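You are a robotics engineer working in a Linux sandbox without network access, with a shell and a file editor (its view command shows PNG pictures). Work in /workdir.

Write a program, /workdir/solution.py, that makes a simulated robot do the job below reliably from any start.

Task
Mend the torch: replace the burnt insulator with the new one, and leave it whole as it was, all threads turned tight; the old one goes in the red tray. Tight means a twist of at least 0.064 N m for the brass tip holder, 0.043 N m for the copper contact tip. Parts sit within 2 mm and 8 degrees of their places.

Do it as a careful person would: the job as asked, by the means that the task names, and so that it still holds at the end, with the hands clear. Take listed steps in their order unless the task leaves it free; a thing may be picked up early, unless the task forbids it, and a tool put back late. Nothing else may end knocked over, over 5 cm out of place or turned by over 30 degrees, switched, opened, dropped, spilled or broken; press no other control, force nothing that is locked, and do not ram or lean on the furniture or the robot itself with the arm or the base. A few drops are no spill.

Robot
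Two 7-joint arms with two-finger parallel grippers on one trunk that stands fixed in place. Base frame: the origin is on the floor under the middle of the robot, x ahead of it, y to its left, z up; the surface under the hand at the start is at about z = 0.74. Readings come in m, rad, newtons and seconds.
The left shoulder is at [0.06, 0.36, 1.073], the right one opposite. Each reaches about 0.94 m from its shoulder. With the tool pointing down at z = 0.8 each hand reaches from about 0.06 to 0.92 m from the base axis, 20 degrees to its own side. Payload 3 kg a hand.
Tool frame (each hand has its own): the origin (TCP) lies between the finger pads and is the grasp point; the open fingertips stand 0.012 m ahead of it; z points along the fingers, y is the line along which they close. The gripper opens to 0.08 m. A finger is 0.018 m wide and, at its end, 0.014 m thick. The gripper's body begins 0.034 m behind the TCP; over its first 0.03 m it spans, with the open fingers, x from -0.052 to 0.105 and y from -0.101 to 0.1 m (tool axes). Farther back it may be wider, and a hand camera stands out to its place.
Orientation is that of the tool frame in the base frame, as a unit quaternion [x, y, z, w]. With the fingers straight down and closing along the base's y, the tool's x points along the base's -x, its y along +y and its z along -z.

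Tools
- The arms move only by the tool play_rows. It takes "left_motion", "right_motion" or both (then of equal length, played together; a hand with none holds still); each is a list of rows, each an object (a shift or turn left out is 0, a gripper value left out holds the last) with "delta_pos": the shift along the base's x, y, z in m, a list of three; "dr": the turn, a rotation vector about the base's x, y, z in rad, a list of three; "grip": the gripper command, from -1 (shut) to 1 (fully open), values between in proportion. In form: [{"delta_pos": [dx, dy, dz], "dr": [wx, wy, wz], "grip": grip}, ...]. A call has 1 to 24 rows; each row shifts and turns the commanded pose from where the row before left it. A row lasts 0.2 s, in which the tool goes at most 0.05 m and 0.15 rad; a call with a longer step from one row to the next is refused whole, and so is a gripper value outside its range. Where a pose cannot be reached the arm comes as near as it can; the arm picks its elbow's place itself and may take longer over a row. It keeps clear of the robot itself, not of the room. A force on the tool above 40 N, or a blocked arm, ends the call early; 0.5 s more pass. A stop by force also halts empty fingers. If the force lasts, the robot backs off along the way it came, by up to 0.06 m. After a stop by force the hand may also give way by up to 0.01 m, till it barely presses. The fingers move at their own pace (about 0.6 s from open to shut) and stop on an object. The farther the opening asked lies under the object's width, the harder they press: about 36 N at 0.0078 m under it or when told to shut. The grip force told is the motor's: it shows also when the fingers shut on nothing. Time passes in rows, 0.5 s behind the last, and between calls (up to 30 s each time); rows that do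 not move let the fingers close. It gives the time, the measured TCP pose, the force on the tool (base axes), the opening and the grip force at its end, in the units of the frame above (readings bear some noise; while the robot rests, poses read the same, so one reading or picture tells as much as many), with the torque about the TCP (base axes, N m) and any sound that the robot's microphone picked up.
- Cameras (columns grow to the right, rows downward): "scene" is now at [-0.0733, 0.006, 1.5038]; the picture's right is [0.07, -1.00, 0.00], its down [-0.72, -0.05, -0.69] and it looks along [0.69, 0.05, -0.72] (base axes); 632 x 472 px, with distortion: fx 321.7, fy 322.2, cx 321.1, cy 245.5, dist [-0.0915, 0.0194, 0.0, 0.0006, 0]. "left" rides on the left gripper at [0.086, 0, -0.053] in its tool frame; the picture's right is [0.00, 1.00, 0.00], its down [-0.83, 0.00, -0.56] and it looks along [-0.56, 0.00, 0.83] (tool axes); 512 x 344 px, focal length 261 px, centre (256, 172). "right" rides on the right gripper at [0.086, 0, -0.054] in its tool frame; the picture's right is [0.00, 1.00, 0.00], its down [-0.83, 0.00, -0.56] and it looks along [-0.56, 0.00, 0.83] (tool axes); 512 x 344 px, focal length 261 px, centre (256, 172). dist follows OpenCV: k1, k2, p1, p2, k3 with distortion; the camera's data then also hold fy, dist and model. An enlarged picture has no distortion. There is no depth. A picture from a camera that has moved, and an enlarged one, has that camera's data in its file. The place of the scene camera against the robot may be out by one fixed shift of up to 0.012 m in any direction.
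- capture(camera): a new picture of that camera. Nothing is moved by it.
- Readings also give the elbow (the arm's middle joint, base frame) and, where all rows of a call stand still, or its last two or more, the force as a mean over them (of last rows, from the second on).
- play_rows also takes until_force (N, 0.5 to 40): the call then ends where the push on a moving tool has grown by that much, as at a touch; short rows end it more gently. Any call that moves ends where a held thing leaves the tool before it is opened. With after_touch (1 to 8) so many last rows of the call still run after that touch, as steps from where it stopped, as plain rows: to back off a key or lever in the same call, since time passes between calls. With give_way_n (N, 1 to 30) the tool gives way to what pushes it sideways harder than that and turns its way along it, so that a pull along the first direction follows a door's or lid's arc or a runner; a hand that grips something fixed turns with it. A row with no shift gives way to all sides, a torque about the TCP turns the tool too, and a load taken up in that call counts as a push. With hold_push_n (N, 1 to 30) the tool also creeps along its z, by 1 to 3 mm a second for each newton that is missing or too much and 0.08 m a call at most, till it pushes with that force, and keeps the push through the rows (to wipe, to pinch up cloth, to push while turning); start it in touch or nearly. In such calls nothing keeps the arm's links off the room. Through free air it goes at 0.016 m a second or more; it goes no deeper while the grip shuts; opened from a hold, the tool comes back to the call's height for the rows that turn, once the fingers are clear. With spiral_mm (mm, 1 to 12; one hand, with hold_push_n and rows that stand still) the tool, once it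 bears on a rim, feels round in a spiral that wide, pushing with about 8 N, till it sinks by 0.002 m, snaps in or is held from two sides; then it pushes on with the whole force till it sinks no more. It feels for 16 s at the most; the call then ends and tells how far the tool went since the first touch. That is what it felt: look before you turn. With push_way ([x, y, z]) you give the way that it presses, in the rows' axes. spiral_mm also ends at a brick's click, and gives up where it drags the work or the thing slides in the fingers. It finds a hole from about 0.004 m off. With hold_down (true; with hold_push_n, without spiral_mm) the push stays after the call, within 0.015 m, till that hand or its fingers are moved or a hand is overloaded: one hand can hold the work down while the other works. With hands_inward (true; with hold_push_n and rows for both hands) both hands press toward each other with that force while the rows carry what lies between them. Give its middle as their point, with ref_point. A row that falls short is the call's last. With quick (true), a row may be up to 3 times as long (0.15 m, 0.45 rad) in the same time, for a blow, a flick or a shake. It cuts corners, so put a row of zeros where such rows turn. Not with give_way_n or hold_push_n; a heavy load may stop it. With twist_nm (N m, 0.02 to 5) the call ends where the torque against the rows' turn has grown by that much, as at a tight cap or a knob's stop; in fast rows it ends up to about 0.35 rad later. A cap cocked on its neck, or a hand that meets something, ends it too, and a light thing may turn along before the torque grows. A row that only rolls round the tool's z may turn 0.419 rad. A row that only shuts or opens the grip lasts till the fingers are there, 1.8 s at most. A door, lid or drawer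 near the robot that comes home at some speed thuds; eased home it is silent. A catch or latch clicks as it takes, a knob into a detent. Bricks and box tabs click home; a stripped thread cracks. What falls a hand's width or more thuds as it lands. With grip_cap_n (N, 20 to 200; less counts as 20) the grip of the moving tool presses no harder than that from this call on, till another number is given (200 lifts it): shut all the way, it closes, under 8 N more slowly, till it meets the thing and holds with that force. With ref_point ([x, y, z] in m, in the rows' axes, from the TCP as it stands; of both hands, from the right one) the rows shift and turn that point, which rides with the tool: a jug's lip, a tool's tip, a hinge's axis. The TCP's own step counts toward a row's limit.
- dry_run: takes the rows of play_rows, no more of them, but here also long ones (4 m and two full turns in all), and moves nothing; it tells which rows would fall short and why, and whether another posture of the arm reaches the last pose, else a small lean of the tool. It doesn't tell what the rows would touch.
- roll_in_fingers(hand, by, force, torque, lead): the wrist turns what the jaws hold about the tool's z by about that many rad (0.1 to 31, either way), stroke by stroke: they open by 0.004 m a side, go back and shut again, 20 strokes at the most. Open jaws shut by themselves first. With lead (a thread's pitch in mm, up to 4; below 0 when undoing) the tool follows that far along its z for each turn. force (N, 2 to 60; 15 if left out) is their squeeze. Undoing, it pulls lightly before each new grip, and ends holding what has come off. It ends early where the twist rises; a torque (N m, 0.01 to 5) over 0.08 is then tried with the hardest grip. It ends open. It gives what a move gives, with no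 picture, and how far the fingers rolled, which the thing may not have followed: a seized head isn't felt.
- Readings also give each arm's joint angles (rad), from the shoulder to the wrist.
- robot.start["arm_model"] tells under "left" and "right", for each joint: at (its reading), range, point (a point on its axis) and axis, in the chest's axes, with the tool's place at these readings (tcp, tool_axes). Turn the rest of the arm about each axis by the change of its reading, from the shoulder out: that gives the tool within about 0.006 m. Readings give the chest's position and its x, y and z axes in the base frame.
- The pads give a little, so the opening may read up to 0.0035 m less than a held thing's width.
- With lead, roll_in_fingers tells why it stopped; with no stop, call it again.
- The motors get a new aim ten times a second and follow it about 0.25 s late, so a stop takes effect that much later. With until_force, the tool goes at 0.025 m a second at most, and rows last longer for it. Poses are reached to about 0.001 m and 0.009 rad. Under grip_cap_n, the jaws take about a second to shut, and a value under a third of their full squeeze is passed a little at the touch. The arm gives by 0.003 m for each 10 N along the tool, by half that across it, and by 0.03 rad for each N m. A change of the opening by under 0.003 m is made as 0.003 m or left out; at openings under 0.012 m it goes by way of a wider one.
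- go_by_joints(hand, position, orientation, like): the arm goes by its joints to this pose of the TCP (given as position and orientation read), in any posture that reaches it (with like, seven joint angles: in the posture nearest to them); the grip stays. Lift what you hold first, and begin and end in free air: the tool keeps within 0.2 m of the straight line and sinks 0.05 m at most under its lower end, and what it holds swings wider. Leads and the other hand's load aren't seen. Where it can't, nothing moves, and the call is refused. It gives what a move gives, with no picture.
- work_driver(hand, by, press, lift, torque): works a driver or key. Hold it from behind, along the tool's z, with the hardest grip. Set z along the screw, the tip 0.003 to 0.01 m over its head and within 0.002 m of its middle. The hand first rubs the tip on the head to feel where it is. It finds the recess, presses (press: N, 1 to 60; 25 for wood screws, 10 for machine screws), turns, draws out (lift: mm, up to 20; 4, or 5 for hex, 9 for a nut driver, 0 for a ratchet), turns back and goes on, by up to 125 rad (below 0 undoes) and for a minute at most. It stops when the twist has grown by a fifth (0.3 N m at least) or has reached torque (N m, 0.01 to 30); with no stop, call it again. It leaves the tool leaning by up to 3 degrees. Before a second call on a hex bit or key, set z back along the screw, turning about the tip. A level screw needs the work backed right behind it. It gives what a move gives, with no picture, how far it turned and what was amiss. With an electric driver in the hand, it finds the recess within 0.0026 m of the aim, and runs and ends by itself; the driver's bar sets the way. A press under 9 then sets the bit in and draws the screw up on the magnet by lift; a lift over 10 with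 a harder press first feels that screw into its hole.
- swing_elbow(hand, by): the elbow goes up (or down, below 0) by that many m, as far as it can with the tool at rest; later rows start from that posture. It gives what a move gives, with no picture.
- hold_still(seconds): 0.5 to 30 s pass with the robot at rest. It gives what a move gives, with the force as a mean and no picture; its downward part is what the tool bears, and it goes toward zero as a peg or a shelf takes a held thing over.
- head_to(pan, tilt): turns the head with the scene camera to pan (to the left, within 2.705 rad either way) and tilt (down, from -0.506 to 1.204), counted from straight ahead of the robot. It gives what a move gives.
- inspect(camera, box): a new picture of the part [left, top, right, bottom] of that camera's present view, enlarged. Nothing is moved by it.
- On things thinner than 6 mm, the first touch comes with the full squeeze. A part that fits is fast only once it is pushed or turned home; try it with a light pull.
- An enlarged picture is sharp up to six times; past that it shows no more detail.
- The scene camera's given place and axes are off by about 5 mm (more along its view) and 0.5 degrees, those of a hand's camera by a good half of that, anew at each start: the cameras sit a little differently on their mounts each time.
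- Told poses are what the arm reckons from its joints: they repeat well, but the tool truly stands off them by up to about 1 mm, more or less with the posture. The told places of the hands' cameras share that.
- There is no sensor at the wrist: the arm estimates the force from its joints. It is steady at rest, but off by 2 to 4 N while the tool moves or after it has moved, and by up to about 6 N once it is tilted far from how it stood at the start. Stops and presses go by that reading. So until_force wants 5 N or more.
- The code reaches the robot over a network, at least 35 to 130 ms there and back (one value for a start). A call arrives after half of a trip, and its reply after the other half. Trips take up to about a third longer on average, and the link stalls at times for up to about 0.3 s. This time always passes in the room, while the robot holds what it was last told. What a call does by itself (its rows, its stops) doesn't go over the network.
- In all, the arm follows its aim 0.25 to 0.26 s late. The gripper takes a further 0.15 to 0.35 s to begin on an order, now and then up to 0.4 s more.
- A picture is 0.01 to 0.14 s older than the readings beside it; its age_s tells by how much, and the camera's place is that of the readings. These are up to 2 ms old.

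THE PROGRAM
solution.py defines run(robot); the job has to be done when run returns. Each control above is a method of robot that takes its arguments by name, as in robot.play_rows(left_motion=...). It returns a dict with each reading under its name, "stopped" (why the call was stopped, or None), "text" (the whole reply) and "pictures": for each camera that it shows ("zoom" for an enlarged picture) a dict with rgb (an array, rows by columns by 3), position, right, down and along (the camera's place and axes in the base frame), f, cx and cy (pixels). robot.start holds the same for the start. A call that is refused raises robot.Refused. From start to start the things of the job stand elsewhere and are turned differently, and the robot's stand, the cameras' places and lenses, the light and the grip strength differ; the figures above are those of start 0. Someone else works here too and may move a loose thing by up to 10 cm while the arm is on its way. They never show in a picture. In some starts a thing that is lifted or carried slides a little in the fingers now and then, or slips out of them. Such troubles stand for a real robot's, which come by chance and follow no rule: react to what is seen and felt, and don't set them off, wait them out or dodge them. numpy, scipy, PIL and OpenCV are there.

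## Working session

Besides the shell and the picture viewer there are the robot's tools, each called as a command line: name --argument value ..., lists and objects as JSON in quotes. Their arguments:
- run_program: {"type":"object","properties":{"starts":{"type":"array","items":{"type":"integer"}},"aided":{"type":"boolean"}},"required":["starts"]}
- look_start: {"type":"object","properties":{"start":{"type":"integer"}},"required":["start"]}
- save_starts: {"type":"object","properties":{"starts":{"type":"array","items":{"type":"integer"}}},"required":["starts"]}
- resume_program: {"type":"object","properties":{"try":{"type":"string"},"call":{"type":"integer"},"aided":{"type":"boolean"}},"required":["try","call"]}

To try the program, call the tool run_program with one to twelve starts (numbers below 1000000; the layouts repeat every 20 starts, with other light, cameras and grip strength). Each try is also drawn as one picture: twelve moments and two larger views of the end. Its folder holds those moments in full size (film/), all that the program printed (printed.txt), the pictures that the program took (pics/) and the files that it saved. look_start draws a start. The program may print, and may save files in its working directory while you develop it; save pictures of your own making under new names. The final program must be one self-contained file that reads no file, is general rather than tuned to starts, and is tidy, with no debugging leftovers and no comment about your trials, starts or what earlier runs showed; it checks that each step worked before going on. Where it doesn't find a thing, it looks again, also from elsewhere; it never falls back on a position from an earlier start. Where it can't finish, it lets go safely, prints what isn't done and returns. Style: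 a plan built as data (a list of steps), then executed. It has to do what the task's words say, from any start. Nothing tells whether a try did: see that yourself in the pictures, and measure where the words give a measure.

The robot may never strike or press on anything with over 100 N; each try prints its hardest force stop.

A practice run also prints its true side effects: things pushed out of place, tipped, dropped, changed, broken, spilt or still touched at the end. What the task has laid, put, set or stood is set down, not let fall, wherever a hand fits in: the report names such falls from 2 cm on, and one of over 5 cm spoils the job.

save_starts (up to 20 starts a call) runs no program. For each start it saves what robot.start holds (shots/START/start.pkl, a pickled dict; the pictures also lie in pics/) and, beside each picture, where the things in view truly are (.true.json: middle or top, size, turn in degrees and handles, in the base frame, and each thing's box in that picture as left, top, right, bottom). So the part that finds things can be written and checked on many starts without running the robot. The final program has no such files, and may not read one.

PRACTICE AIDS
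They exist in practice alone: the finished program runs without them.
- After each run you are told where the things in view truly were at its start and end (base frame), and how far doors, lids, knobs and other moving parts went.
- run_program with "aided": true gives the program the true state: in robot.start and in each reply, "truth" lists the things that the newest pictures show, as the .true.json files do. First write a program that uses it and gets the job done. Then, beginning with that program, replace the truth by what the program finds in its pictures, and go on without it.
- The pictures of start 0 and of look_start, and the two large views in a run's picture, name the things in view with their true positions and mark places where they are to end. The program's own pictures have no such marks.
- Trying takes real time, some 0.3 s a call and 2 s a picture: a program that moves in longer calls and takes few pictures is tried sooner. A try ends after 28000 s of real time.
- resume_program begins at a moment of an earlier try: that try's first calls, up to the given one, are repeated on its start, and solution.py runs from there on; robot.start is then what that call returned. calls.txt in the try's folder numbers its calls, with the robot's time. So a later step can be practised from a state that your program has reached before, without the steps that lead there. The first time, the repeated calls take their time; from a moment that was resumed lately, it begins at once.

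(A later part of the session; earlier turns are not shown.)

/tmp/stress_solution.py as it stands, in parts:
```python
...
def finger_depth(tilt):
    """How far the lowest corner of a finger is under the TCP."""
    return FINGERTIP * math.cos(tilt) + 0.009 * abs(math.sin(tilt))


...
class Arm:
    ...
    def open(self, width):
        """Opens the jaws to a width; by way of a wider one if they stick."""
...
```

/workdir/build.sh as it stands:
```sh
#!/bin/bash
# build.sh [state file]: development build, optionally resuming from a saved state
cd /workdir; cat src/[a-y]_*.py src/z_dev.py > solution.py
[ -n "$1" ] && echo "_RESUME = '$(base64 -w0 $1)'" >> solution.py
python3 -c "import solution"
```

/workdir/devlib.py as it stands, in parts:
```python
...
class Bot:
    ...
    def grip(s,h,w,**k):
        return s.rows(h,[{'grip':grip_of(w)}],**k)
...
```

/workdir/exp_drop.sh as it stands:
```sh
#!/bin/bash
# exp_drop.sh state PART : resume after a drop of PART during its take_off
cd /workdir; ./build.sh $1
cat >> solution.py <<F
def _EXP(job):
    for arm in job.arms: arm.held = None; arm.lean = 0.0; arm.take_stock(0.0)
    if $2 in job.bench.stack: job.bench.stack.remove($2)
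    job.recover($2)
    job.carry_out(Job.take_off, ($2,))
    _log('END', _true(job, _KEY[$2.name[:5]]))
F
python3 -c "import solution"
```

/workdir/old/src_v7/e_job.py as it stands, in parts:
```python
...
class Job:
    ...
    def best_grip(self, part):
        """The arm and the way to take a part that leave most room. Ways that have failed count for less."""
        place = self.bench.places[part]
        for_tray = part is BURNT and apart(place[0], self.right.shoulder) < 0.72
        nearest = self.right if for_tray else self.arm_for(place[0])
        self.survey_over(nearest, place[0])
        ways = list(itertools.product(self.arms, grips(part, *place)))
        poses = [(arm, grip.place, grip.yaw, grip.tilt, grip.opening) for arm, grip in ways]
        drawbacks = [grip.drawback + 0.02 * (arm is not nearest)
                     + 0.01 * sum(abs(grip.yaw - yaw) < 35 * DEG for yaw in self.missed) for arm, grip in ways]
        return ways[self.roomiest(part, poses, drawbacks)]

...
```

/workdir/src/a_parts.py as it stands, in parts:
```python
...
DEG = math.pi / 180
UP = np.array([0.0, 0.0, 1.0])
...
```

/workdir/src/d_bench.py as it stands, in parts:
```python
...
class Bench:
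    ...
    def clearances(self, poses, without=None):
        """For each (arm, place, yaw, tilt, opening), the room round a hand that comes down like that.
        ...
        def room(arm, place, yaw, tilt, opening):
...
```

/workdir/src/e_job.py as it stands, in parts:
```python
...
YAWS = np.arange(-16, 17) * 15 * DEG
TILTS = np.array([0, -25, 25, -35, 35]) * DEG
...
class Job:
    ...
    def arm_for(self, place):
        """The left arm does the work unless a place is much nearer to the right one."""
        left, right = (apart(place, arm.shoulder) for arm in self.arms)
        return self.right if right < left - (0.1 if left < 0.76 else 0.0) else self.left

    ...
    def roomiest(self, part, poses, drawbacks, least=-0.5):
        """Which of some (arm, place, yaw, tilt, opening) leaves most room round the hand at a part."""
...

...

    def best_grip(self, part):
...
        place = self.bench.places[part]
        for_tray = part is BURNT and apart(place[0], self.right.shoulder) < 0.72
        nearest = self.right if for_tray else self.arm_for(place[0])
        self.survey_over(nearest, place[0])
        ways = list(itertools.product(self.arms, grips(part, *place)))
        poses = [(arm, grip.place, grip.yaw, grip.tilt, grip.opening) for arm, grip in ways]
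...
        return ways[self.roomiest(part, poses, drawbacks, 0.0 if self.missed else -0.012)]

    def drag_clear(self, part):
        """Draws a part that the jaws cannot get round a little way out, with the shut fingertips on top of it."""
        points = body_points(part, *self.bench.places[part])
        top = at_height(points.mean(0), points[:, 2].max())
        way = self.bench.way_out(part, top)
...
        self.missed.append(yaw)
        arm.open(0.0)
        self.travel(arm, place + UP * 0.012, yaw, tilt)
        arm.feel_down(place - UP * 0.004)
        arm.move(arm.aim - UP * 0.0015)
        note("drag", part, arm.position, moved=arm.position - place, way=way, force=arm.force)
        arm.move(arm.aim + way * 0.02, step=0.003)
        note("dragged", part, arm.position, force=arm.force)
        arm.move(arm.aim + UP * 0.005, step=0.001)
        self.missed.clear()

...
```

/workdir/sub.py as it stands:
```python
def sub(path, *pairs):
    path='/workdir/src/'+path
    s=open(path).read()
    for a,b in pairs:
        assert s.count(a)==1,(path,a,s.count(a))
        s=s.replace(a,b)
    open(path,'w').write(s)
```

```bash
cd /workdir && cut -c1-165 $(ls -d runs/* | tail -1)/log.txt | head -24; ./exp_drop.sh runs/054_start76/state_0120.pkl TIP
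```

```text
== [415] t=650.8 experiment
[423] identify insula @[294.9 228.4 749. ] match=[0.12 0.35] up=0.0 tint=0.15 out=True
[424] identify insula @[291. 217. 749.] match=[0.11 0.34] up=0.0 tint=0.14 out=True
[431] room insula @[292.8 222.7 753.5] room=4.0 pose=[-18. 0.] opening=26.0 arm=right
[435] lying insula @[289.7 218.7 749. ] match=0.44 tint=0.02 heading=72.0
[443] room insula @[366.2 -10.1 752.7] room=22.0 pose=[-30. 0.] opening=26.0 arm=right
[446] room insula @[366.2 -10.1 752.7] room=22.0 pose=[-30. 0.] opening=26.0 arm=right
[457] lying insula @[363.4 -15.3 748.7] match=0.42 tint=0.04 heading=59.93
[459] room insula @[369.4 -4.9 755.8] room=22.0 pose=[59.93 50. ] opening=32.0 arm=right
[464] lying insula @[363. -15.7 748.7] match=0.37 tint=0.14 heading=59.93
[472] room insula @[388.6 29.4 755.7] room=22.0 pose=[135. -34.] opening=32.0 arm=right
[476] room insula @[388.6 29.4 755.7] room=22.0 pose=[135. -34.] opening=32.0 arm=right
[489] sight insula @[385.6 34.8 739.7] match=0.45 tint=0.01 moved=[0.76 1.48 0. ]
[491] room insula @[385.6 34.8 753.7] room=22.0 pose=[0. 0.] opening=32.0 arm=right
[495] sight insula @[385.7 34.5 739.7] match=0.52 tint=0.04 moved=[ 0.12 -0.28 0. ]
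[498] sight insula @[384.9 34.4 739.7] match=0.41 tint=0.04 moved=[-0.75 -0.13 0. ]
[503] sight insula @[385. 34.6 739.7] match=0.41 tint=0.06 moved=[-0.71 0.27 0. ]
[506] room insula @[ 607.3 -149.9 757.3] room=22.0 pose=[60. 0.] opening=32.0 arm=right
[509] room insula @[ 606. -142. 757.3] room=14.0 pose=[30. 0.] opening=32.0 arm=right
[518] sight insula @[ 605.4 -141.8 743.7] match=0.5 tint=0.05 moved=[-1.34 -0.51 0. ]
[521] identify insula @[ 605.4 -141.3 743.7] match=[0.52] up=1.0 tint=0.01 out=True
END []
```

resume_program --try "054_start76" --call 606 --aided true

```text
start 76: the program ran to its end; ended at 1023 s after 95 calls; force stops 0; side effects: none; picture: runs/061_start76/film.png
truly, at the start (base frame, m): new insulator middle [0.698, 0.152, 0.746], turned -170.0 degrees; copper contact tip middle [0.6, 0.07, 0.927], turned -90.0 degrees; silver nozzle middle [0.6, 0.07, 0.897], turned -90.0 degrees; mig scrap top [0.673, -0.099, 0.744], turned 33.0 degrees; grooved yellow roller middle [0.575, 0.38, 0.746], turned -90.0 degrees; grooved yellow roller middle [0.643, 0.38, 0.746], turned -90.0 degrees; plain black roller middle [0.575, 0.45, 0.746], turned -90.0 degrees; grooved blue roller middle [0.643, 0.45, 0.746], turned -90.0 degrees; red axle cap middle [0.711, 0.45, 0.746], turned -90.0 degrees; grooved blue roller middle [0.575, 0.52, 0.746], turned -90.0 degrees; plain black roller middle [0.643, 0.52, 0.746], turned -90.0 degrees; red tray middle [0.673, -0.099, 0.752], turned 33.0 degrees; red axle cap middle [0.711, 0.52, 0.746], turned -90.0 degrees
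truly, at the end (base frame, m): new insulator middle [0.698, 0.152, 0.746], turned -170.0 degrees; white gas diffuser middle [0.6, 0.07, 0.908], turned -90.0 degrees; brass tip holder middle [0.6, 0.07, 0.903], turned -90.0 degrees; copper contact tip middle [0.622, 0.245, 0.761], turned -120.0 degrees; silver nozzle middle [0.449, 0.46, 0.787], turned -89.0 degrees; mig scrap top [0.673, -0.099, 0.744], turned 33.0 degrees; grooved yellow roller middle [0.643, 0.38, 0.746], turned -90.0 degrees; grooved yellow roller middle [0.575, 0.38, 0.746], turned -90.0 degrees; grooved blue roller middle [0.643, 0.45, 0.746], turned -90.0 degrees; plain black roller middle [0.575, 0.45, 0.746], turned -90.0 degrees; red axle cap middle [0.711, 0.45, 0.746], turned -90.0 degrees; plain black roller middle [0.643, 0.52, 0.746], turned -90.0 degrees; grooved blue roller middle [0.575, 0.52, 0.746], turned -90.0 degrees; red axle cap middle [0.711, 0.52, 0.746], turned -90.0 degrees; torch leaflet middle [0.922, 0.155, 0.873], turned -78.0 degrees; red tray middle [0.673, -0.099, 0.752], turned 33.0 degrees
The torch is mended.
calls 215 time 1023.2 real 95
```

```bash
cd /workdir && cut -c1-165 $(ls -d runs/* | tail -1)/log.txt | head -40; ./exp_drop.sh runs/053_start67/state_0499.pkl BURNT
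```

```text
== [124] t=893.0 experiment
[130] identify tip @[610.7 240.9 758.8] err=[ 0.1 -0.3 0.8] tilt=90 yaw=131.0 match=[0.17 0.34] up=0.0 tint=0.11 out=True
[132] room tip @[624. 252.3 768.9] room=4.0 pose=[40.5 50. ] opening=26.5 arm=left
[137] lying tip @[610.9 240.5 758.8] err=[ 0. -0.5 0.8] tilt=90 yaw=131.0 match=0.37 tint=0.07 heading=42.0
[148] room tip @[646.7 249.4 770.3] room=22.0 pose=[-135. -40.] opening=26.5 arm=left
[151] hole @[623.5 244.4 752.8] match=0.81
[153] hole @[623.2 244.8 752.8] match=0.73
[163] probe tip @[623.2 244.8 751.1] moved=[-0.01 0.03 -1.7 ] force=[-2. 1.4 3.1]
[174] sight tip @[622.6 243.7 746.8] err=[ 0.6 -1.3 0.8] tilt=0 yaw=-105.0 match=0.31 tint=0.19 moved=[-0.57 -0.97 0. ]
[176] room tip @[622.6 243.7 766.3] room=14.0 pose=[0. 0.] opening=26.5 arm=left
[180] sight tip @[622.8 243.4 746.8] err=[ 0.8 -1.6 0.8] tilt=0 yaw=-105.0 match=0.32 tint=0.1 moved=[ 0.18 -0.31 0. ]
[183] sight tip @[622.7 243.8 746.8] err=[ 0.7 -1.2 0.8] tilt=0 yaw=-105.0 match=0.44 tint=0.04 moved=[-0.05 0.35 0. ]
[186] sight tip @[622.2 243.6 746.8] err=[ 0.2 -1.4 0.8] tilt=0 yaw=-105.0 match=0.28 tint=0.04 moved=[-0.6 -0.16 0. ]
[192] room tip @[639.8 242. 772.4] room=22.0 pose=[0. 0.] opening=26.5 arm=left
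[194] hole @[622.5 244.4 752.8] match=0.77
[196] hole @[622.6 244.5 752.8] match=0.71
[203] in hand tip @[639.6 241.5 755.5] err=[ 0.6 -0.5 0.5] tilt=0 yaw=-120.0 match=0.38 moved=[-0.03 -0.6 -0. ]
[207] probe tip @[622.9 244.7 749.7] moved=[ 0.29 0.22 -3.1 ] force=[-1.8 1.1 1.3]
[214] sight tip @[622.6 244.6 746.8] err=[ 0.6 -0.4 0.8] tilt=0 yaw=-120.0 match=0.44 tint=0.08 moved=[-0.02 -0.03 0. ]
END [('copper con', [0.622, 0.245, 0.761], -120.0, 0)]
```

resume_program --try "053_start67" --call 520 --aided true

```text
start 67: the program ran to its end; ended at 1396 s after 368 calls; force stops 0; side effects: mig burnt was dropped, not set down; picture: runs/062_start67/film.png
truly, at the start (base frame, m): new insulator middle [0.558, -0.006, 0.746], turned 0.0 degrees; copper contact tip middle [0.6, -0.08, 0.927], turned -90.0 degrees; silver nozzle middle [0.6, -0.08, 0.897], turned -90.0 degrees; mig scrap top [0.678, -0.253, 0.744], turned -90.0 degrees; grooved yellow roller middle [0.575, 0.23, 0.746], turned -90.0 degrees; grooved yellow roller middle [0.643, 0.23, 0.746], turned -90.0 degrees; plain black roller middle [0.575, 0.3, 0.746], turned -90.0 degrees; grooved blue roller middle [0.643, 0.3, 0.746], turned -90.0 degrees; red axle cap middle [0.711, 0.3, 0.746], turned -90.0 degrees
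truly, at the end (base frame, m): new insulator middle [0.558, -0.006, 0.746], turned 0.0 degrees; blue spacer ring middle [0.427, 0.009, 0.744], turned -75.0 degrees; white gas diffuser middle [0.481, 0.002, 0.75], turned -93.0 degrees; brass tip holder middle [0.471, 0.052, 0.755], turned 15.0 degrees; copper contact tip middle [0.623, 0.096, 0.761], turned -60.0 degrees; silver nozzle middle [0.451, 0.31, 0.787], turned -90.0 degrees; burnt insulator middle [0.417, 0.323, 0.749], turned -127.0 degrees; mig scrap top [0.678, -0.253, 0.744], turned -90.0 degrees
Trying again: the right arm does not reach [0.41 0.32 1.05].
Trying again: the right arm does not reach [0.41 0.32 1.05].
Trying again: the right arm does not reach [0.41 0.32 1.05].
Trying again: the right arm does not reach [0.41 0.32 1.05].
Trying again: the right arm does not reach [0.41 0.32 1.05].
Trying again: the right arm does not reach [0.41 0.32 1.05].
Trying again: the right arm does not reach [0.41 0.32 1.05].
Trying again: the right arm does not reach [0.41 0.32 1.05].
Trying again: the right arm does not reach [0.41 0.32 1.05].
Trying again: the right arm does not reach [0.41 0.32 1.05].
Trying again: the right arm does not reach [0.41 0.32 1.05].
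Trying again: the right arm does not reach [0.41 0.32 1.05].
Trying again: the right arm does not reach [0.41 0.32 1.05].
Trying again: the right arm does not reach [0.41 0.32 1.05].
Trying again: the right arm does not reach [0.41 0.32 1.05].
Trying again: the right arm does not reach [0.41 0.32 1.05].
Trying again: the right arm does not reach [0.41 0.32 1.05].
Trying again: the right arm does not reach [0.41 0.32 1.05].
Trying again: the right arm does not reach [0.41 0.32 1.05].
Trying again: the right arm does not reach [0.41 0.32 1.05].
Stopped: too many setbacks. Not done: experiment
calls 867 time 1395.8 real 393
```

```bash
cd /workdir && cut -c1-165 $(ls -d runs/* | tail -1)/log.txt | head -36
```

```text
== [503] t=790.3 experiment
[510] identify insula @[410.7 326. 749.7] err=[-1.5 -0.6 0.7] tilt=90 yaw=-127.0 match=[0.17 0.53] up=0.0 tint=0.03 out=True
[511] identify insula @[410.9 325.9 749.7] err=[-1.4 -0.7 0.7] tilt=90 yaw=-127.0 match=[0.17 0.53] up=0.0 tint=0.03 out=True
[514] room insula @[411.7 323.2 773.4] room=2.0 pose=[165. 25.] opening=0.0 arm=right
[523] SLIP why=the right arm does not reach [0.41 0.32 1.05]
[528] identify insula @[410.7 325.8 749.7] err=[-1.6 -0.9 0.7] tilt=90 yaw=-127.0 match=[0.17 0.54] up=0.0 tint=0.02 out=True
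[529] identify insula @[410.6 325.8 749.7] err=[-1.6 -0.8 0.7] tilt=90 yaw=-127.0 match=[0.17 0.54] up=0.0 tint=0.01 out=True
[532] room insula @[411.5 323.1 773.4] room=2.0 pose=[165. 25.] opening=0.0 arm=right
[541] SLIP why=the right arm does not reach [0.41 0.32 1.05]
[546] identify insula @[410.7 326.1 749.7] err=[-1.5 -0.6 0.7] tilt=90 yaw=-127.0 match=[0.16 0.53] up=0.0 tint=0.02 out=True
[547] identify insula @[410.7 326.1 749.7] err=[-1.5 -0.6 0.7] tilt=90 yaw=-127.0 match=[0.16 0.53] up=0.0 tint=0.03 out=True
[550] room insula @[411.6 323.3 773.4] room=2.0 pose=[165. 25.] opening=0.0 arm=right
[559] SLIP why=the right arm does not reach [0.41 0.32 1.05]
[564] identify insula @[410.6 326. 749.7] err=[-1.7 -0.6 0.7] tilt=90 yaw=-127.0 match=[0.16 0.53] up=0.0 tint=0.02 out=True
[565] identify insula @[410.6 326.1 749.7] err=[-1.7 -0.6 0.7] tilt=90 yaw=-127.0 match=[0.16 0.54] up=0.0 tint=0.02 out=True
[568] room insula @[411.4 323.3 773.4] room=2.0 pose=[165. 25.] opening=0.0 arm=right
[577] SLIP why=the right arm does not reach [0.41 0.32 1.05]
[582] identify insula @[410.6 325.8 749.7] err=[-1.6 -0.9 0.7] tilt=90 yaw=-127.0 match=[0.15 0.54] up=0.0 tint=0.03 out=True
[583] identify insula @[410.6 325.8 749.7] err=[-1.7 -0.9 0.7] tilt=90 yaw=-127.0 match=[0.16 0.53] up=0.0 tint=0.02 out=True
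[586] room insula @[411.4 323. 773.4] room=2.0 pose=[165. 25.] opening=0.0 arm=right
[595] SLIP why=the right arm does not reach [0.41 0.32 1.05]
[600] identify insula @[410.8 325.9 749.7] err=[-1.5 -0.7 0.7] tilt=90 yaw=-127.0 match=[0.17 0.54] up=0.0 tint=0.02 out=True
[601] identify insula @[410.7 326. 749.7] err=[-1.5 -0.7 0.7] tilt=90 yaw=-127.0 match=[0.16 0.54] up=0.0 tint=0.02 out=True
[604] room insula @[411.6 323.2 773.4] room=2.0 pose=[165. 25.] opening=0.0 arm=right
[613] SLIP why=the right arm does not reach [0.41 0.32 1.05]
[618] identify insula @[411. 325.8 749.7] err=[-1.3 -0.8 0.7] tilt=90 yaw=-127.0 match=[0.17 0.53] up=0.0 tint=0.02 out=True
[619] identify insula @[410.9 325.9 749.7] err=[-1.3 -0.8 0.7] tilt=90 yaw=-127.0 match=[0.15 0.54] up=0.0 tint=0.03 out=True
[622] room insula @[411.8 323.1 773.4] room=2.0 pose=[165. 25.] opening=0.0 arm=right
[631] SLIP why=the right arm does not reach [0.41 0.32 1.05]
[636] identify insula @[410.8 326. 749.7] err=[-1.4 -0.6 0.7] tilt=90 yaw=-127.0 match=[0.17 0.53] up=0.0 tint=0.02 out=True
[637] identify insula @[410.8 326. 749.7] err=[-1.4 -0.7 0.7] tilt=90 yaw=-127.0 match=[0.16 0.54] up=0.0 tint=0.03 out=True
[640] room insula @[411.7 323.2 773.4] room=2.0 pose=[165. 25.] opening=0.0 arm=right
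[649] SLIP why=the right arm does not reach [0.41 0.32 1.05]
[654] identify insula @[410.7 325.8 749.7] err=[-1.5 -0.9 0.7] tilt=90 yaw=-127.0 match=[0.15 0.53] up=0.0 tint=0.03 out=True
[655] identify insula @[410.6 325.8 749.7] err=[-1.6 -0.9 0.7] tilt=90 yaw=-127.0 match=[0.16 0.54] up=0.0 tint=0.02 out=True
[658] room insula @[411.5 323. 773.4] room=2.0 pose=[165. 25.] opening=0.0 arm=right
```

```bash
cd /workdir && python3 - <<'E'
from sub import sub
sub('e_job.py',
('''    def best_grip(self, part):
        """The arm and the way to take a part that leave most room. Ways that have failed count for less."""
''','''    def reluctance(self, arm, yaw, preferred):
        """What counts against a pose: the other arm than the preferred one, and a yaw that has failed."""
        return 0.02 * (arm is not preferred) + 0.01 * sum(abs(yaw - missed) < 35 * DEG for missed in self.missed)

    def best_grip(self, part):
        """The arm and the way to take a part that leave most room."""
'''),
('''        drawbacks = [grip.drawback + 0.02 * (arm is not nearest)
                     + 0.01 * sum(abs(grip.yaw - yaw) < 35 * DEG for yaw in self.missed) for arm, grip in ways]
''','''        drawbacks = [grip.drawback + self.reluctance(arm, grip.yaw, nearest) for arm, grip in ways]
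'''),
('''        poses = [(arm, top + way * 0.004 + UP * finger_depth(tilt), yaw, tilt, 0.0)
                 for arm in self.arms for yaw in YAWS for tilt in TILTS]
        arm, place, yaw, tilt, _ = poses[self.roomiest(part, poses, [0.03 * abs(pose[3]) for pose in poses])]
        arm.open(0.0)
''','''        ways = list(itertools.product(self.arms, YAWS, TILTS))
        poses, ends = ([(arm, top + way * along + UP * finger_depth(tilt), yaw, tilt, 0.0) for arm, yaw, tilt in ways]
                       for along in (0.004, 0.024))
        drawbacks = [0.03 * abs(tilt) + self.reluctance(arm, yaw, self.arm_for(top)) for arm, yaw, tilt in ways]
        arm, place, yaw, tilt, _ = poses[self.roomiest(part, poses, drawbacks - self.bench.clearances(ends, part))]
        self.missed.append(yaw)
        arm.open(0.0)
'''))
E
./exp_drop.sh runs/053_start67/state_0499.pkl BURNT
```

```text
(no output)
```

resume_program --try "053_start67" --call 520 --aided true

```text
start 67: the program ran to its end; ended at 944 s after 172 calls; force stops 0; side effects: mig burnt was dropped, not set down; picture: runs/063_start67/film.png
truly, at the start (base frame, m): new insulator middle [0.558, -0.006, 0.746], turned 0.0 degrees; copper contact tip middle [0.6, -0.08, 0.927], turned -90.0 degrees; silver nozzle middle [0.6, -0.08, 0.897], turned -90.0 degrees; mig scrap top [0.678, -0.253, 0.744], turned -90.0 degrees; grooved yellow roller middle [0.575, 0.23, 0.746], turned -90.0 degrees; grooved yellow roller middle [0.643, 0.23, 0.746], turned -90.0 degrees; plain black roller middle [0.575, 0.3, 0.746], turned -90.0 degrees; grooved blue roller middle [0.643, 0.3, 0.746], turned -90.0 degrees; red axle cap middle [0.711, 0.3, 0.746], turned -90.0 degrees
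truly, at the end (base frame, m): new insulator middle [0.558, -0.006, 0.746], turned 0.0 degrees; blue spacer ring middle [0.427, 0.009, 0.744], turned -75.0 degrees; white gas diffuser middle [0.481, 0.002, 0.75], turned -93.0 degrees; brass tip holder middle [0.471, 0.052, 0.755], turned 15.0 degrees; copper contact tip middle [0.623, 0.096, 0.761], turned -60.0 degrees; silver nozzle middle [0.451, 0.31, 0.787], turned -90.0 degrees; burnt insulator middle [0.417, 0.323, 0.749], turned -127.0 degrees; mig scrap top [0.678, -0.253, 0.744], turned -90.0 degrees; grooved blue roller middle [0.575, 0.37, 0.746], turned -90.0 degrees; plain black roller middle [0.575, 0.3, 0.746], turned -90.0 degrees; grooved yellow roller middle [0.575, 0.23, 0.746], turned -90.0 degrees; plain black roller middle [0.643, 0.37, 0.746], turned -90.0 degrees; grooved blue roller middle [0.643, 0.3, 0.746], turned -90.0 degrees; grooved yellow roller middle [0.643, 0.23, 0.746], turned -90.0 degrees; drive gear middle [0.575, 0.61, 0.75], turned -90.0 degrees; red axle cap middle [0.711, 0.37, 0.746], turned -90.0 degrees
Trying again: the left arm does not reach [0.41 0.32 0.79].
Trying again: the left arm does not reach [0.42 0.32 1.05].
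Trying again: the left arm does not reach [0.34 0.33 1.16].
Trying again: the left arm does not reach [0.34 0.33 1.16].
Trying again: the left arm does not reach [0.34 0.33 1.16].
Trying again: the left arm does not reach [0.34 0.33 1.16].
Trying again: the left arm does not reach [0.34 0.33 1.16].
Trying again: the left arm does not reach [0.34 0.33 1.16].
Trying again: the left arm does not reach [0.34 0.33 1.16].
Trying again: the left arm does not reach [0.34 0.34 1.16].
Trying again: the left arm does not reach [0.34 0.34 1.16].
Trying again: the left arm does not reach [0.34 0.34 1.16].
Trying again: the left arm does not reach [0.34 0.34 1.16].
Trying again: the left arm does not reach [0.34 0.34 1.16].
Trying again: the left arm does not reach [0.34 0.34 1.16].
Trying again: the left arm does not reach [0.34 0.35 1.16].
Trying again: the left arm does not reach [0.34 0.35 1.16].
Trying again: the left arm does not reach [0.34 0.35 1.16].
Trying again: the left arm does not reach [0.34 0.35 1.16].
Trying again: the left arm does not reach [0.34 0.35 1.16].
Stopped: too many setbacks. Not done: experiment
While withdrawing: the left arm does not reach [0.33 0.48 1.13].
calls 671 time 944.1 real 82
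```

```bash
cd /workdir && grep -v identify $(ls -d runs/* | tail -1)/log.txt | cut -c1-150 | head -24
```

```text
== [503] t=790.3 experiment
[516] room insula @[411.7 323.4 773.4] room=2.0 pose=[-195. 25.] opening=0.0 arm=left
[526] SLIP why=the left arm does not reach [0.41 0.32 0.79]
[534] SLIP why=the left arm does not reach [0.42 0.32 1.05]
[542] SLIP why=the left arm does not reach [0.34 0.33 1.16]
[550] SLIP why=the left arm does not reach [0.34 0.33 1.16]
[558] SLIP why=the left arm does not reach [0.34 0.33 1.16]
[566] SLIP why=the left arm does not reach [0.34 0.33 1.16]
[574] SLIP why=the left arm does not reach [0.34 0.33 1.16]
[581] SLIP why=the left arm does not reach [0.34 0.33 1.16]
[588] SLIP why=the left arm does not reach [0.34 0.33 1.16]
[595] SLIP why=the left arm does not reach [0.34 0.34 1.16]
[602] SLIP why=the left arm does not reach [0.34 0.34 1.16]
[609] SLIP why=the left arm does not reach [0.34 0.34 1.16]
[616] SLIP why=the left arm does not reach [0.34 0.34 1.16]
[623] SLIP why=the left arm does not reach [0.34 0.34 1.16]
[630] SLIP why=the left arm does not reach [0.34 0.34 1.16]
[637] SLIP why=the left arm does not reach [0.34 0.35 1.16]
[644] SLIP why=the left arm does not reach [0.34 0.35 1.16]
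[651] SLIP why=the left arm does not reach [0.34 0.35 1.16]
[658] SLIP why=the left arm does not reach [0.34 0.35 1.16]
[665] SLIP why=the left arm does not reach [0.34 0.35 1.16]
```

```bash
cd /workdir && wc -l src/*.py && cat src/c_arm.py
```

```text
  100 src/a_parts.py
  273 src/b_vision.py
  315 src/c_arm.py
  243 src/d_bench.py
  822 src/e_job.py
  115 src/z_dev.py
 1868 total


# ---------------------------------------------------------------- the arms

FINGERS_DOWN = np.diag([-1.0, 1.0, -1.0])
LENS_PLACE = np.array([0.086, 0.0, -0.0535])
LENS_AXES = np.array([[0.0, -0.8264, -0.563], [1.0, 0.0, 0.0], [0.0, -0.563, 0.8264]])
MOST_ROWS = 24          # in one call
STILL = {"delta_pos": [0.0, 0.0, 0.0]}
REST_POSTURE = [0.0, -0.9, 0.0, 2.65, 0.0, 1.37, 0.0]


def attitude_of(yaw, tilt=0.0):
    """The tool's axes. At yaw 0 its camera looks ahead; a tilt above 0 raises the camera."""
    return turned(UP, yaw) @ FINGERS_DOWN @ turned(LEFT, tilt)


def finger_depth(tilt):
    """How far the lowest corner of a finger is under the TCP."""
    return FINGERTIP * math.cos(tilt) + 0.009 * abs(math.sin(tilt))


class Head:
    """The scene camera."""

    def __init__(self, robot):
        self.robot = robot
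        self.view = View(robot.start["pictures"]["scene"])

    def look(self, point=None, half_width=0.03):
        """A picture, enlarged round a point if one is given."""
        if point is None:
            self.view = View(self.robot.capture(camera="scene")["pictures"]["scene"])
            return self.view
        box = self.view.box_round(point, half_width)
        return View(self.robot.inspect(camera="scene", box=box)["pictures"]["zoom"])


class Arm:
    """One arm with its hand camera. It keeps account of the pose that it was told to take."""

    def __init__(self, robot, side, readings):
        self.robot, self.side, self.readings = robot, side, readings
        self.sign = 1 if side == "left" else -1
        self.shoulder = np.array([0.06, 0.36 * self.sign, 1.073])
        self.home = np.array([0.33, 0.48 * self.sign, 1.13])
        self.aim, self.aim_axes = self.position, self.attitude
        self.yaw = off_by(heading_of(self.aim_axes[:, 1]) - 90 * DEG, 2 * math.pi)
        self.tilt = 0.0
        self.lens = robot.start["pictures"][side]
        self.tint = None                # the table's colour in this camera
        self.mount = np.zeros(6)
        self.lens_place, self.lens_axes = LENS_PLACE, LENS_AXES
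        self.axis = None                # where the torch's axis meets the table
        self.snapped = False
        self.held = None
        self.width = 0.0                # of the held part between the jaws
        self.offset = None              # its foot in the tool frame
        self.held_axes = None           # its attitude in the tool frame
        self.apparent = None            # where that foot seemed to be in the picture when it was gripped
        self.lean = 0.0                 # the tilt at which the held part is upright

    @property
    def position(self):
        return np.array(self.readings[self.side + "_position"])

    @property
    def attitude(self):
        return Rotation.from_quat(self.readings[self.side + "_orientation"]).as_matrix()

    @property
    def force(self):
        return np.array(self.readings[self.side + "_contact_force"])

    @property
    def opening(self):
        return self.readings[self.side + "_opening"]

    @property
    def foot(self):
        """Where the foot of the held part is."""
        return self.position + self.attitude @ self.offset

    @property
    def twisted(self):
        """Tells whether the shoulder has wound itself up toward the ends of its joints."""
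        angles = self.readings[self.side + "_joint angles"]
        return max(abs(angles[0]), abs(angles[2])) > 1.5

    def can_take(self, place, yaw, tilt):
        """Tells whether a pose is within reach. A strongly tilted hand has to lean away from the shoulder."""
        low, high = self.yaw_range(place)
        wrist = place - 0.2 * attitude_of(yaw, tilt)[:, 2]
        aside = off_by(heading_of(wrist - place) - heading_of(place - self.shoulder), 2 * math.pi)
        if abs(tilt) > 26 * DEG and abs(aside) > 95 * DEG:
            return False
        return low < yaw < high and 0.25 < apart(wrist, self.shoulder) < 0.77

    def nearest_to(self, place):
        """The nearest place from which the upright hand can overlook another."""
        spoke = at_height(place - self.shoulder, 0)
        place = place - unit(spoke) * max(np.linalg.norm(spoke) - 0.74, 0.0)
        return place + AHEAD * max(0.34 - place[0], 0.0)

    def place_over(self, spot, yaw, tilt):
        """Where the TCP is when the held part is over a spot and it, or a finger, comes down on it."""
        points = body_points(self.held, self.offset, self.held_axes) @ attitude_of(yaw, tilt).T
        return spot - at_height(points.mean(0), min(points[:, 2].min(), -finger_depth(tilt) - 0.001))

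    def yaw_range(self, place):
        """The yaws that the last joint allows over a place."""
        bearing = heading_of(place - self.shoulder)
        return sorted(self.sign * limit + 0.5 * bearing for limit in (-200 * DEG, 65 * DEG))

    def play(self, rows, **options):
        """Plays rows; returns why they were cut short, or None."""
        stopped = None
        for first in range(0, len(rows), MOST_ROWS):
            reply = self.robot.play_rows(**{self.side + "_motion": rows[first:first + MOST_ROWS]}, **options)
            self.readings.update(reply)
            self.snapped |= "heard: snap" in reply["text"]
            stopped = reply["stopped"]
            if stopped:
                break
        return stopped

    def check_hold(self, stopped=None):
        """Raises Setback if the held part has left the jaws."""
        if self.held and stopped:
            self.play([STILL] * 2)
        if self.held and abs(self.opening - self.width) > 0.004:
            part, self.held = self.held, None
            self.aim, self.aim_axes = self.position, self.attitude
            raise Setback(f"the {part.name} has left the {self.side} hand")

    def move(self, place, yaw=None, tilt=None, step=0.04, rest=0, **options):
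        """Commands a straight move; returns why it was cut short, or None."""
        yaw, tilt = self.yaw if yaw is None else yaw, self.tilt if tilt is None else tilt
        start, shift = self.aim, place - self.aim
        swing = abs(yaw - self.yaw) + abs(tilt - self.tilt)
        count = max(1, math.ceil(np.linalg.norm(shift) / step - 0.01), math.ceil(swing / 0.13))
        rows, axes = [], self.aim_axes
        for share in np.arange(1, count + 1) / count:
            goal = attitude_of(self.yaw + share * (yaw - self.yaw), self.tilt + share * (tilt - self.tilt))
            turn = Rotation.from_matrix(goal @ axes.T).as_rotvec()
            turn *= min(1.0, 0.148 / max(np.linalg.norm(turn), 1e-9))
            rows.append({"delta_pos": (shift / count).tolist(), "dr": turn.tolist()})
            axes = Rotation.from_rotvec(turn).as_matrix() @ axes
        stopped = self.play(rows + [STILL] * rest, **options)
        self.aim, self.aim_axes = np.array(place), axes
        if stopped and swing:
            self.take_stock(yaw)
        elif stopped:
            way = unit(shift + 1e-12)
            self.aim = start + way * ((self.position - start) @ way)
        else:
            self.yaw, self.tilt = yaw, tilt
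        self.check_hold(stopped)
        return stopped

    def take_stock(self, yaw):
        """Takes the measured pose for the commanded one, on the way to a yaw."""
        self.aim, self.aim_axes = self.position, self.attitude
        middle = (self.yaw + yaw) / 2
        self.yaw = middle + off_by(heading_of(self.aim_axes[:, 1]) - 90 * DEG - middle, 2 * math.pi)
        self.tilt = math.atan2(self.aim_axes[2, 0], -self.aim_axes[2, 2])

    def go(self, place, yaw=None, tilt=None, step=0.04, within=0.0012):
        """Moves through free air and makes sure of having arrived."""
        for attempt in range(5):
            stopped = self.move(place, yaw, tilt, step, rest=1)
            if stopped:
                raise Trouble(f"the {self.side} arm was stopped: {stopped}")
            off = self.position - self.aim
            skew = Rotation.from_matrix(self.attitude @ self.aim_axes.T).as_rotvec()
            far = np.linalg.norm(off) > 0.0012 or np.linalg.norm(skew) > 0.012
            # Small errors are mostly the joints' friction, so only a share of them is believed.
            share = 1.0 if far else 0.35
            self.aim = self.aim + share * off
            self.aim_axes = Rotation.from_rotvec(share * skew).as_matrix() @ self.aim_axes
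            if not far and (np.linalg.norm(off) < within or attempt > 1):
                return
        self.take_stock(self.yaw)
        raise Setback(f"the {self.side} arm does not reach {np.round(place, 3)}")

    def rise(self, z):
        if self.aim[2] < z - 0.002 and self.move(at_height(self.aim, z), step=0.03, rest=1):
            raise Trouble(f"the {self.side} hand is caught on something")

    def park(self):
        """Takes the hand to its side of the robot, and there unwinds the shoulder if need be."""
        if apart(self.aim, self.home) > 0.01:
            self.rise(ROUGH_TABLE + TRAVEL + 0.04)
            self.move(self.home, 0.0, 0.0, rest=1)
        if self.twisted:
            self.readings.update(self.robot.go_by_joints(
                hand=self.side, position=self.home.tolist(), orientation=[0, 1, 0, 0], like=REST_POSTURE))
            self.take_stock(0.0)
        if np.linalg.norm(self.position - self.home) > 0.005:
            self.go(self.home, 0.0, 0.0)

    def feel_down(self, place, force=5.0, step=0.0015):
        """Lowers the tool toward a place until something bears it; returns the height reached."""
        reached = math.inf
        # A stop may be mere noise in the force, so it counts only once it comes twice.
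        while self.move(place, step=step, until_force=force) and self.position[2] < reached - 0.0007:
            reached = self.position[2]
        return self.position[2]

    def line_up(self, foot, within):
        """Brings the held part's foot to a place from above, anew until the joints' friction lets it hit."""
        aim = foot - self.attitude @ self.offset
        for attempt in range(12):
            rows = [{"delta_pos": (aim + UP * 0.004 - self.aim).tolist()}] + [{"delta_pos": [0, 0, -0.002]}] * 2
            stopped = self.play(rows + [STILL])
            self.aim = aim
            self.check_hold(stopped)
            if apart(self.foot, foot) < within * (1 + attempt / 12):
                return
            aim = aim - at_height(self.foot - foot, 0) * 0.7

    def roll(self, angle):
        """Turns about the upright tool's axis, anticlockwise from above, following a held part's thread."""
        climb = self.held.pitch * angle / (2 * math.pi) if self.held else 0.0
        count = max(1, math.ceil(abs(angle) / 0.35))
        stopped = self.play([{"delta_pos": [0, 0, climb / count], "dr": [0, 0, angle / count]}] * count)
        self.check_hold(stopped)
        if stopped:
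            self.take_stock(self.yaw + angle)
            raise Trouble(f"the {self.side} wrist was stopped: {stopped}")
        self.aim, self.aim_axes = self.aim + UP * climb, turned(UP, angle) @ self.aim_axes
        self.yaw += angle

    def open(self, width):
        """Opens the jaws to a width; by way of a wider one if they stick."""
        for wanted in (width, 0.06, width, 0.08, width):
            self.play([{"grip": wanted / 0.04 - 1}])
            if abs(self.opening - width) < 0.0035:
                self.held = None
                return
        raise Trouble(f"the {self.side} hand does not open")

    def shut_on(self, part, foot, attitude=UPRIGHT, lean=0.0, width=None):
        """Grips a part and notes how it sits in the jaws."""
        self.lean, self.width = lean, width or part.width
        self.offset, self.held_axes = self.attitude.T @ (foot - self.position), self.attitude.T @ attitude
        self.play([{"grip": -1.0}])
        self.play([STILL])
        self.held = part
        self.check_hold()

    def look(self, point=None, half_width=0.03):
        """A picture from the hand, enlarged round a point if one is given."""
        if point is None:
            return View(self.robot.capture(camera=self.side)["pictures"][self.side], self.mount)
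        axes = self.attitude @ self.lens_axes
        camera = dict(self.lens, position=self.position + self.attitude @ self.lens_place,
                      right=axes[:, 0], down=axes[:, 1], along=axes[:, 2])
        box = View(camera, self.mount).box_round(point, half_width)
        return View(self.robot.inspect(camera=self.side, box=box)["pictures"]["zoom"], self.mount)

    def off_tint(self, view, part, foot, attitude=UPRIGHT):
        """How far the colour at a place in one of this camera's pictures is from that of a part."""
        return np.linalg.norm(tints_of(view, part, foot, attitude) - self.tint - part.tint, axis=1).min()

    def pose_in(self, view):
        """The tool's place and axes when a picture was taken."""
        told = View(view.picture)
        axes = told.axes @ self.lens_axes.T
        return told.eye - axes @ self.lens_place, axes

    def calibrate(self, mouth):
        """Finds how the camera sits on the hand by viewing the nozzle's mouth from all round."""
        sightings, lenses = [], []
        guess = np.r_[np.zeros(6), mouth]

        def misfit(x):
            errors = [x[:3] / 0.003, x[3:6] / 0.005, (x[6:] - mouth) / 0.02]
            for picture, seen in sightings:
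                view = View(picture, x[:6])
                errors.append(((x[6:] - view.eye) @ view.axes - seen) @ sight_weights(seen))
            return np.concatenate(errors)

        for back, yaw, tilt in CALIBRATION_POSES:
            yaw, tilt = -self.sign * yaw * DEG, tilt * DEG
            self.go(guess[6:] - attitude_of(yaw, tilt)[:, 2] * back, yaw, tilt)
            view = self.look(guess[6:], 0.03 if sightings else 0.06)
            ways = (view.axes[:, 0], view.axes[:, 1], 8 * unit(guess[6:] - view.eye))
            reach = (0.025, 0.01, 0.008, 0.005)[min(len(sightings), 3)]
            found, match = fit_circles(view, guess[6:], MOUTH_RADII, ways, (reach, reach, 0.0012))
            if match < 0.35:
                continue
            told = View(view.picture)
            sightings.append((view.picture, (found - view.eye) @ view.axes))
            lenses.append(self.attitude.T @ np.column_stack([told.eye - self.position, told.axes]))
            guess = least_squares(misfit, guess, x_scale=MM, loss="soft_l1", f_scale=2.0).x
            self.mount = guess[:6]
        if len(sightings) < len(CALIBRATION_POSES) - 2 or np.median(abs(misfit(guess)[9:])) > 2.5:
            raise Trouble(f"the {self.side} camera does not get a steady view of the nozzle")
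        lens = np.median(lenses, axis=0)
        self.lens_place, self.lens_axes = lens[:, 0], Rotation.from_matrix(lens[:, 1:]).as_matrix()
        self.axis = guess[6:] - UP * MOUTH
        self.go(guess[6:] + UP * 0.08, 0.0, 0.0)


def sight_weights(seen):
    """Weights for an error in a sighting, which is much surer across the line of sight than along it."""
    along = np.outer(unit(seen), unit(seen))
    return along / (0.8 * MM) + (np.eye(3) - along) / (0.12 * MM)


MOUTH_RADII = (NOZZLE.outside[-1][1] * MM, NOZZLE.bore[0][1] * MM)
CALIBRATION_POSES = (       # the TCP's distance from the mouth; yaw and tilt in degrees
    (0.13, 0, 0), (0.05, 0, 0), (0.04, 90, 0), (0.08, 180, 0), (0.03, 180, 25), (0.025, 180, 0),
    (0.0, 180, 0), (0.0, 90, 0), (0.0, 0, 0), (0.03, 0, -20), (0.03, -45, 0))
```

```bash
cd /workdir && cat src/a_parts.py && cat final.py build.sh exp_drop.sh
```

```text
"""Mend a MIG torch: strip its head, swap the burnt insulator, build it up again.

The torch stands upright in a stand. Each hand first calibrates its camera on the
nozzle's mouth, which also gives the torch's axis as that arm reckons it. Parts are
then located by fitting the edges of their known shapes to enlarged pictures.
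The job itself is the list PLAN at the end of the file. Units: m, rad, N.
"""

import itertools
import math
from dataclasses import dataclass, replace

import cv2
import numpy as np
from scipy.optimize import least_squares, minimize
from scipy.spatial.transform import Rotation

MM = 1e-3
DEG = math.pi / 180
UP = np.array([0.0, 0.0, 1.0])
AHEAD = np.array([1.0, 0.0, 0.0])
LEFT = np.array([0.0, 1.0, 0.0])
UPRIGHT = np.eye(3)

ROUGH_TABLE = 0.74      # height of the table top, until it has been measured
MOUTH = 0.204           # the nozzle's mouth over the table
STUD_TOP = 0.154        # the end of the threaded stud over the table
BLOCK_TOP = 0.012       # the wooden block that takes the contact tip
TIP_SHANK = 0.006       # how deep the tip stands in it
TRAY_FLOOR = 0.004
TRAY_RIM = 0.025
THREAD_TURNS = 4.0      # both threads, from the first bite to the seat
TRAVEL = 0.265          # the TCP over the table on its way from place to place
FINGERTIP = 0.012       # how far the fingers stand out beyond the TCP
SPARE = 0.014           # how much wider than a part the jaws open


class Trouble(Exception):
    """A step cannot be finished."""


class NoRoom(Trouble):
    """The hand cannot get at a place."""


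class Setback(Trouble):
    """A part or a hand is not where it was thought to be; the step has to be begun anew."""


# ---------------------------------------------------------------- the parts

@dataclass(frozen=True)
class Part:
    """A turned part. Shapes are lists of (height over the foot, radius) in mm."""
    name: str
    outside: tuple
    bore: tuple             # edges of the hole, as seen from the top
    seat: float             # its foot over the table when it sits on the torch
    grip: float             # the TCP over its foot when it is held
    width: float            # between the jaws
    tint: tuple             # log(red/green), log(blue/green), less those of the table
    hexagon: tuple = ()     # from, to, across flats
    pitch: float = 0.0
    droop: float = 0.0      # how far its top sinks when it lies on its side
    either_way_up: bool = False

    @property
    def height(self):
        return self.outside[-1][0] * MM

    @property
    def radius(self):
        return max(r for _, r in self.outside) * MM


def sleeve(name, height, bore, seat, grip, tint):
    """One of the chamfered rings that slide onto the torch."""
    outside = ((0, 8.4), (0.6, 9), (height - 0.6, 9), (height, 8.4))
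    hole = ((0.6, bore), (height - 0.6, bore), (height, bore + 0.6))
    return Part(name, outside, hole, seat, grip, 0.018, tint, either_way_up=True)


BURNT = sleeve("burnt insulator", 12, 4.35, 0.128, 0.014, (0.48, 0.06))
NEW = sleeve("new insulator", 12, 4.35, 0.128, 0.014, (-0.72, -0.45))
SPACER = sleeve("blue spacer ring", 8, 4.35, 0.140, 0.0135, (-0.52, 0.92))
DIFFUSER = sleeve("white gas diffuser", 20, 5.85, 0.158, 0.016, (0.24, 0.12))
HOLDER = Part("brass tip holder", ((0, 8), (10, 8), (10, 5.5), (29.1, 5.5), (30, 4.65)),
              ((30, 3.15),), 0.148, 0.0135, 0.0175, (0.55, -0.9),
              hexagon=(0, 10, 16), pitch=1.25 * MM, droop=7 * DEG)
TIP = Part("copper contact tip",
           ((0, 2.0), (0.7, 2.7), (6, 2.7), (6, 6), (18, 6), (18, 5.2), (24, 5.2), (30, 2.5)),
           ((30, 0.7),), 0.172, 0.0195, 0.0125, (0.95, -0.55),
           hexagon=(6, 18, 12), pitch=1.0 * MM)
NOZZLE = Part("silver nozzle", ((0, 12.5), (72, 12.5), (94, 9.97)), ((94, 7.93),),
              0.110, 0.064, 0.025, (0.17, 0.03))

TINT_STAND = (-0.25, 0.85)
TINT_TRAY = (1.5, -0.05)
TINT_BLOCK = (0.5, -0.38)
TINT_SHADOW = (0.12, -0.17)
"""Builds the final solution.py from src (without the development notes) and lints it a little."""
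import ast, glob, re, collections
text = ''.join(open(f).read() for f in sorted(glob.glob('src/[a-e]_*.py')))
text = ''.join(l for l in text.splitlines(True) if not re.match(r'\s*note\(', l))
assert 'note(' not in text
open('solution.py', 'w').write(text)
tree = ast.parse(text)
for n, l in enumerate(text.split('\n'), 1):
    if len(l) > 120: print('long', n, len(l), l.strip()[:60])
    if l != l.rstrip(): print('trailing', n)
loads = collections.Counter([n.id for n in ast.walk(tree) if isinstance(n, ast.Name) and isinstance(n.ctx, ast.Load)] +
                            [n.attr for n in ast.walk(tree) if isinstance(n, ast.Attribute) and isinstance(n.ctx, ast.Load)])
for n in ast.walk(tree):
    if isinstance(n, (ast.FunctionDef, ast.ClassDef)) and not loads[n.name] and n.name not in ('run', '__init__'): print('unused def', n.name)
    if isinstance(n, ast.Attribute) and isinstance(n.ctx, ast.Store) and not loads[n.attr]: print('unused attr', n.attr)
    if isinstance(n, ast.FunctionDef):
        used = {m.id for m in ast.walk(n) if isinstance(m, ast.Name) and isinstance(m.ctx, ast.Load)}
        for name in {m.id for m in ast.walk(n) if isinstance(m, ast.Name) and isinstance(m.ctx, ast.Store)} | {a.arg for a in n.args.args}:
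            if name not in used and name not in ('_', 'self'): print('unused local', n.name, name)
for n in tree.body:
    if isinstance(n, ast.Assign):
        for m in ast.walk(n.targets[0]):
            if isinstance(m, ast.Name) and not loads[m.id]: print('unused global', m.id)
print(len(text.split('\n')), 'lines')
#!/bin/bash
# build.sh [state file]: development build, optionally resuming from a saved state
cd /workdir; cat src/[a-y]_*.py src/z_dev.py > solution.py
[ -n "$1" ] && echo "_RESUME = '$(base64 -w0 $1)'" >> solution.py
python3 -c "import solution"
#!/bin/bash
# exp_drop.sh state PART : resume after a drop of PART during its take_off
cd /workdir; ./build.sh $1
cat >> solution.py <<F
def _EXP(job):
    for arm in job.arms: arm.held = None; arm.lean = 0.0; arm.take_stock(0.0)
    if $2 in job.bench.stack: job.bench.stack.remove($2)
    job.recover($2)
    job.carry_out(Job.take_off, ($2,))
    _log('END', _true(job, _KEY[$2.name[:5]]))
F
python3 -c "import solution"
```

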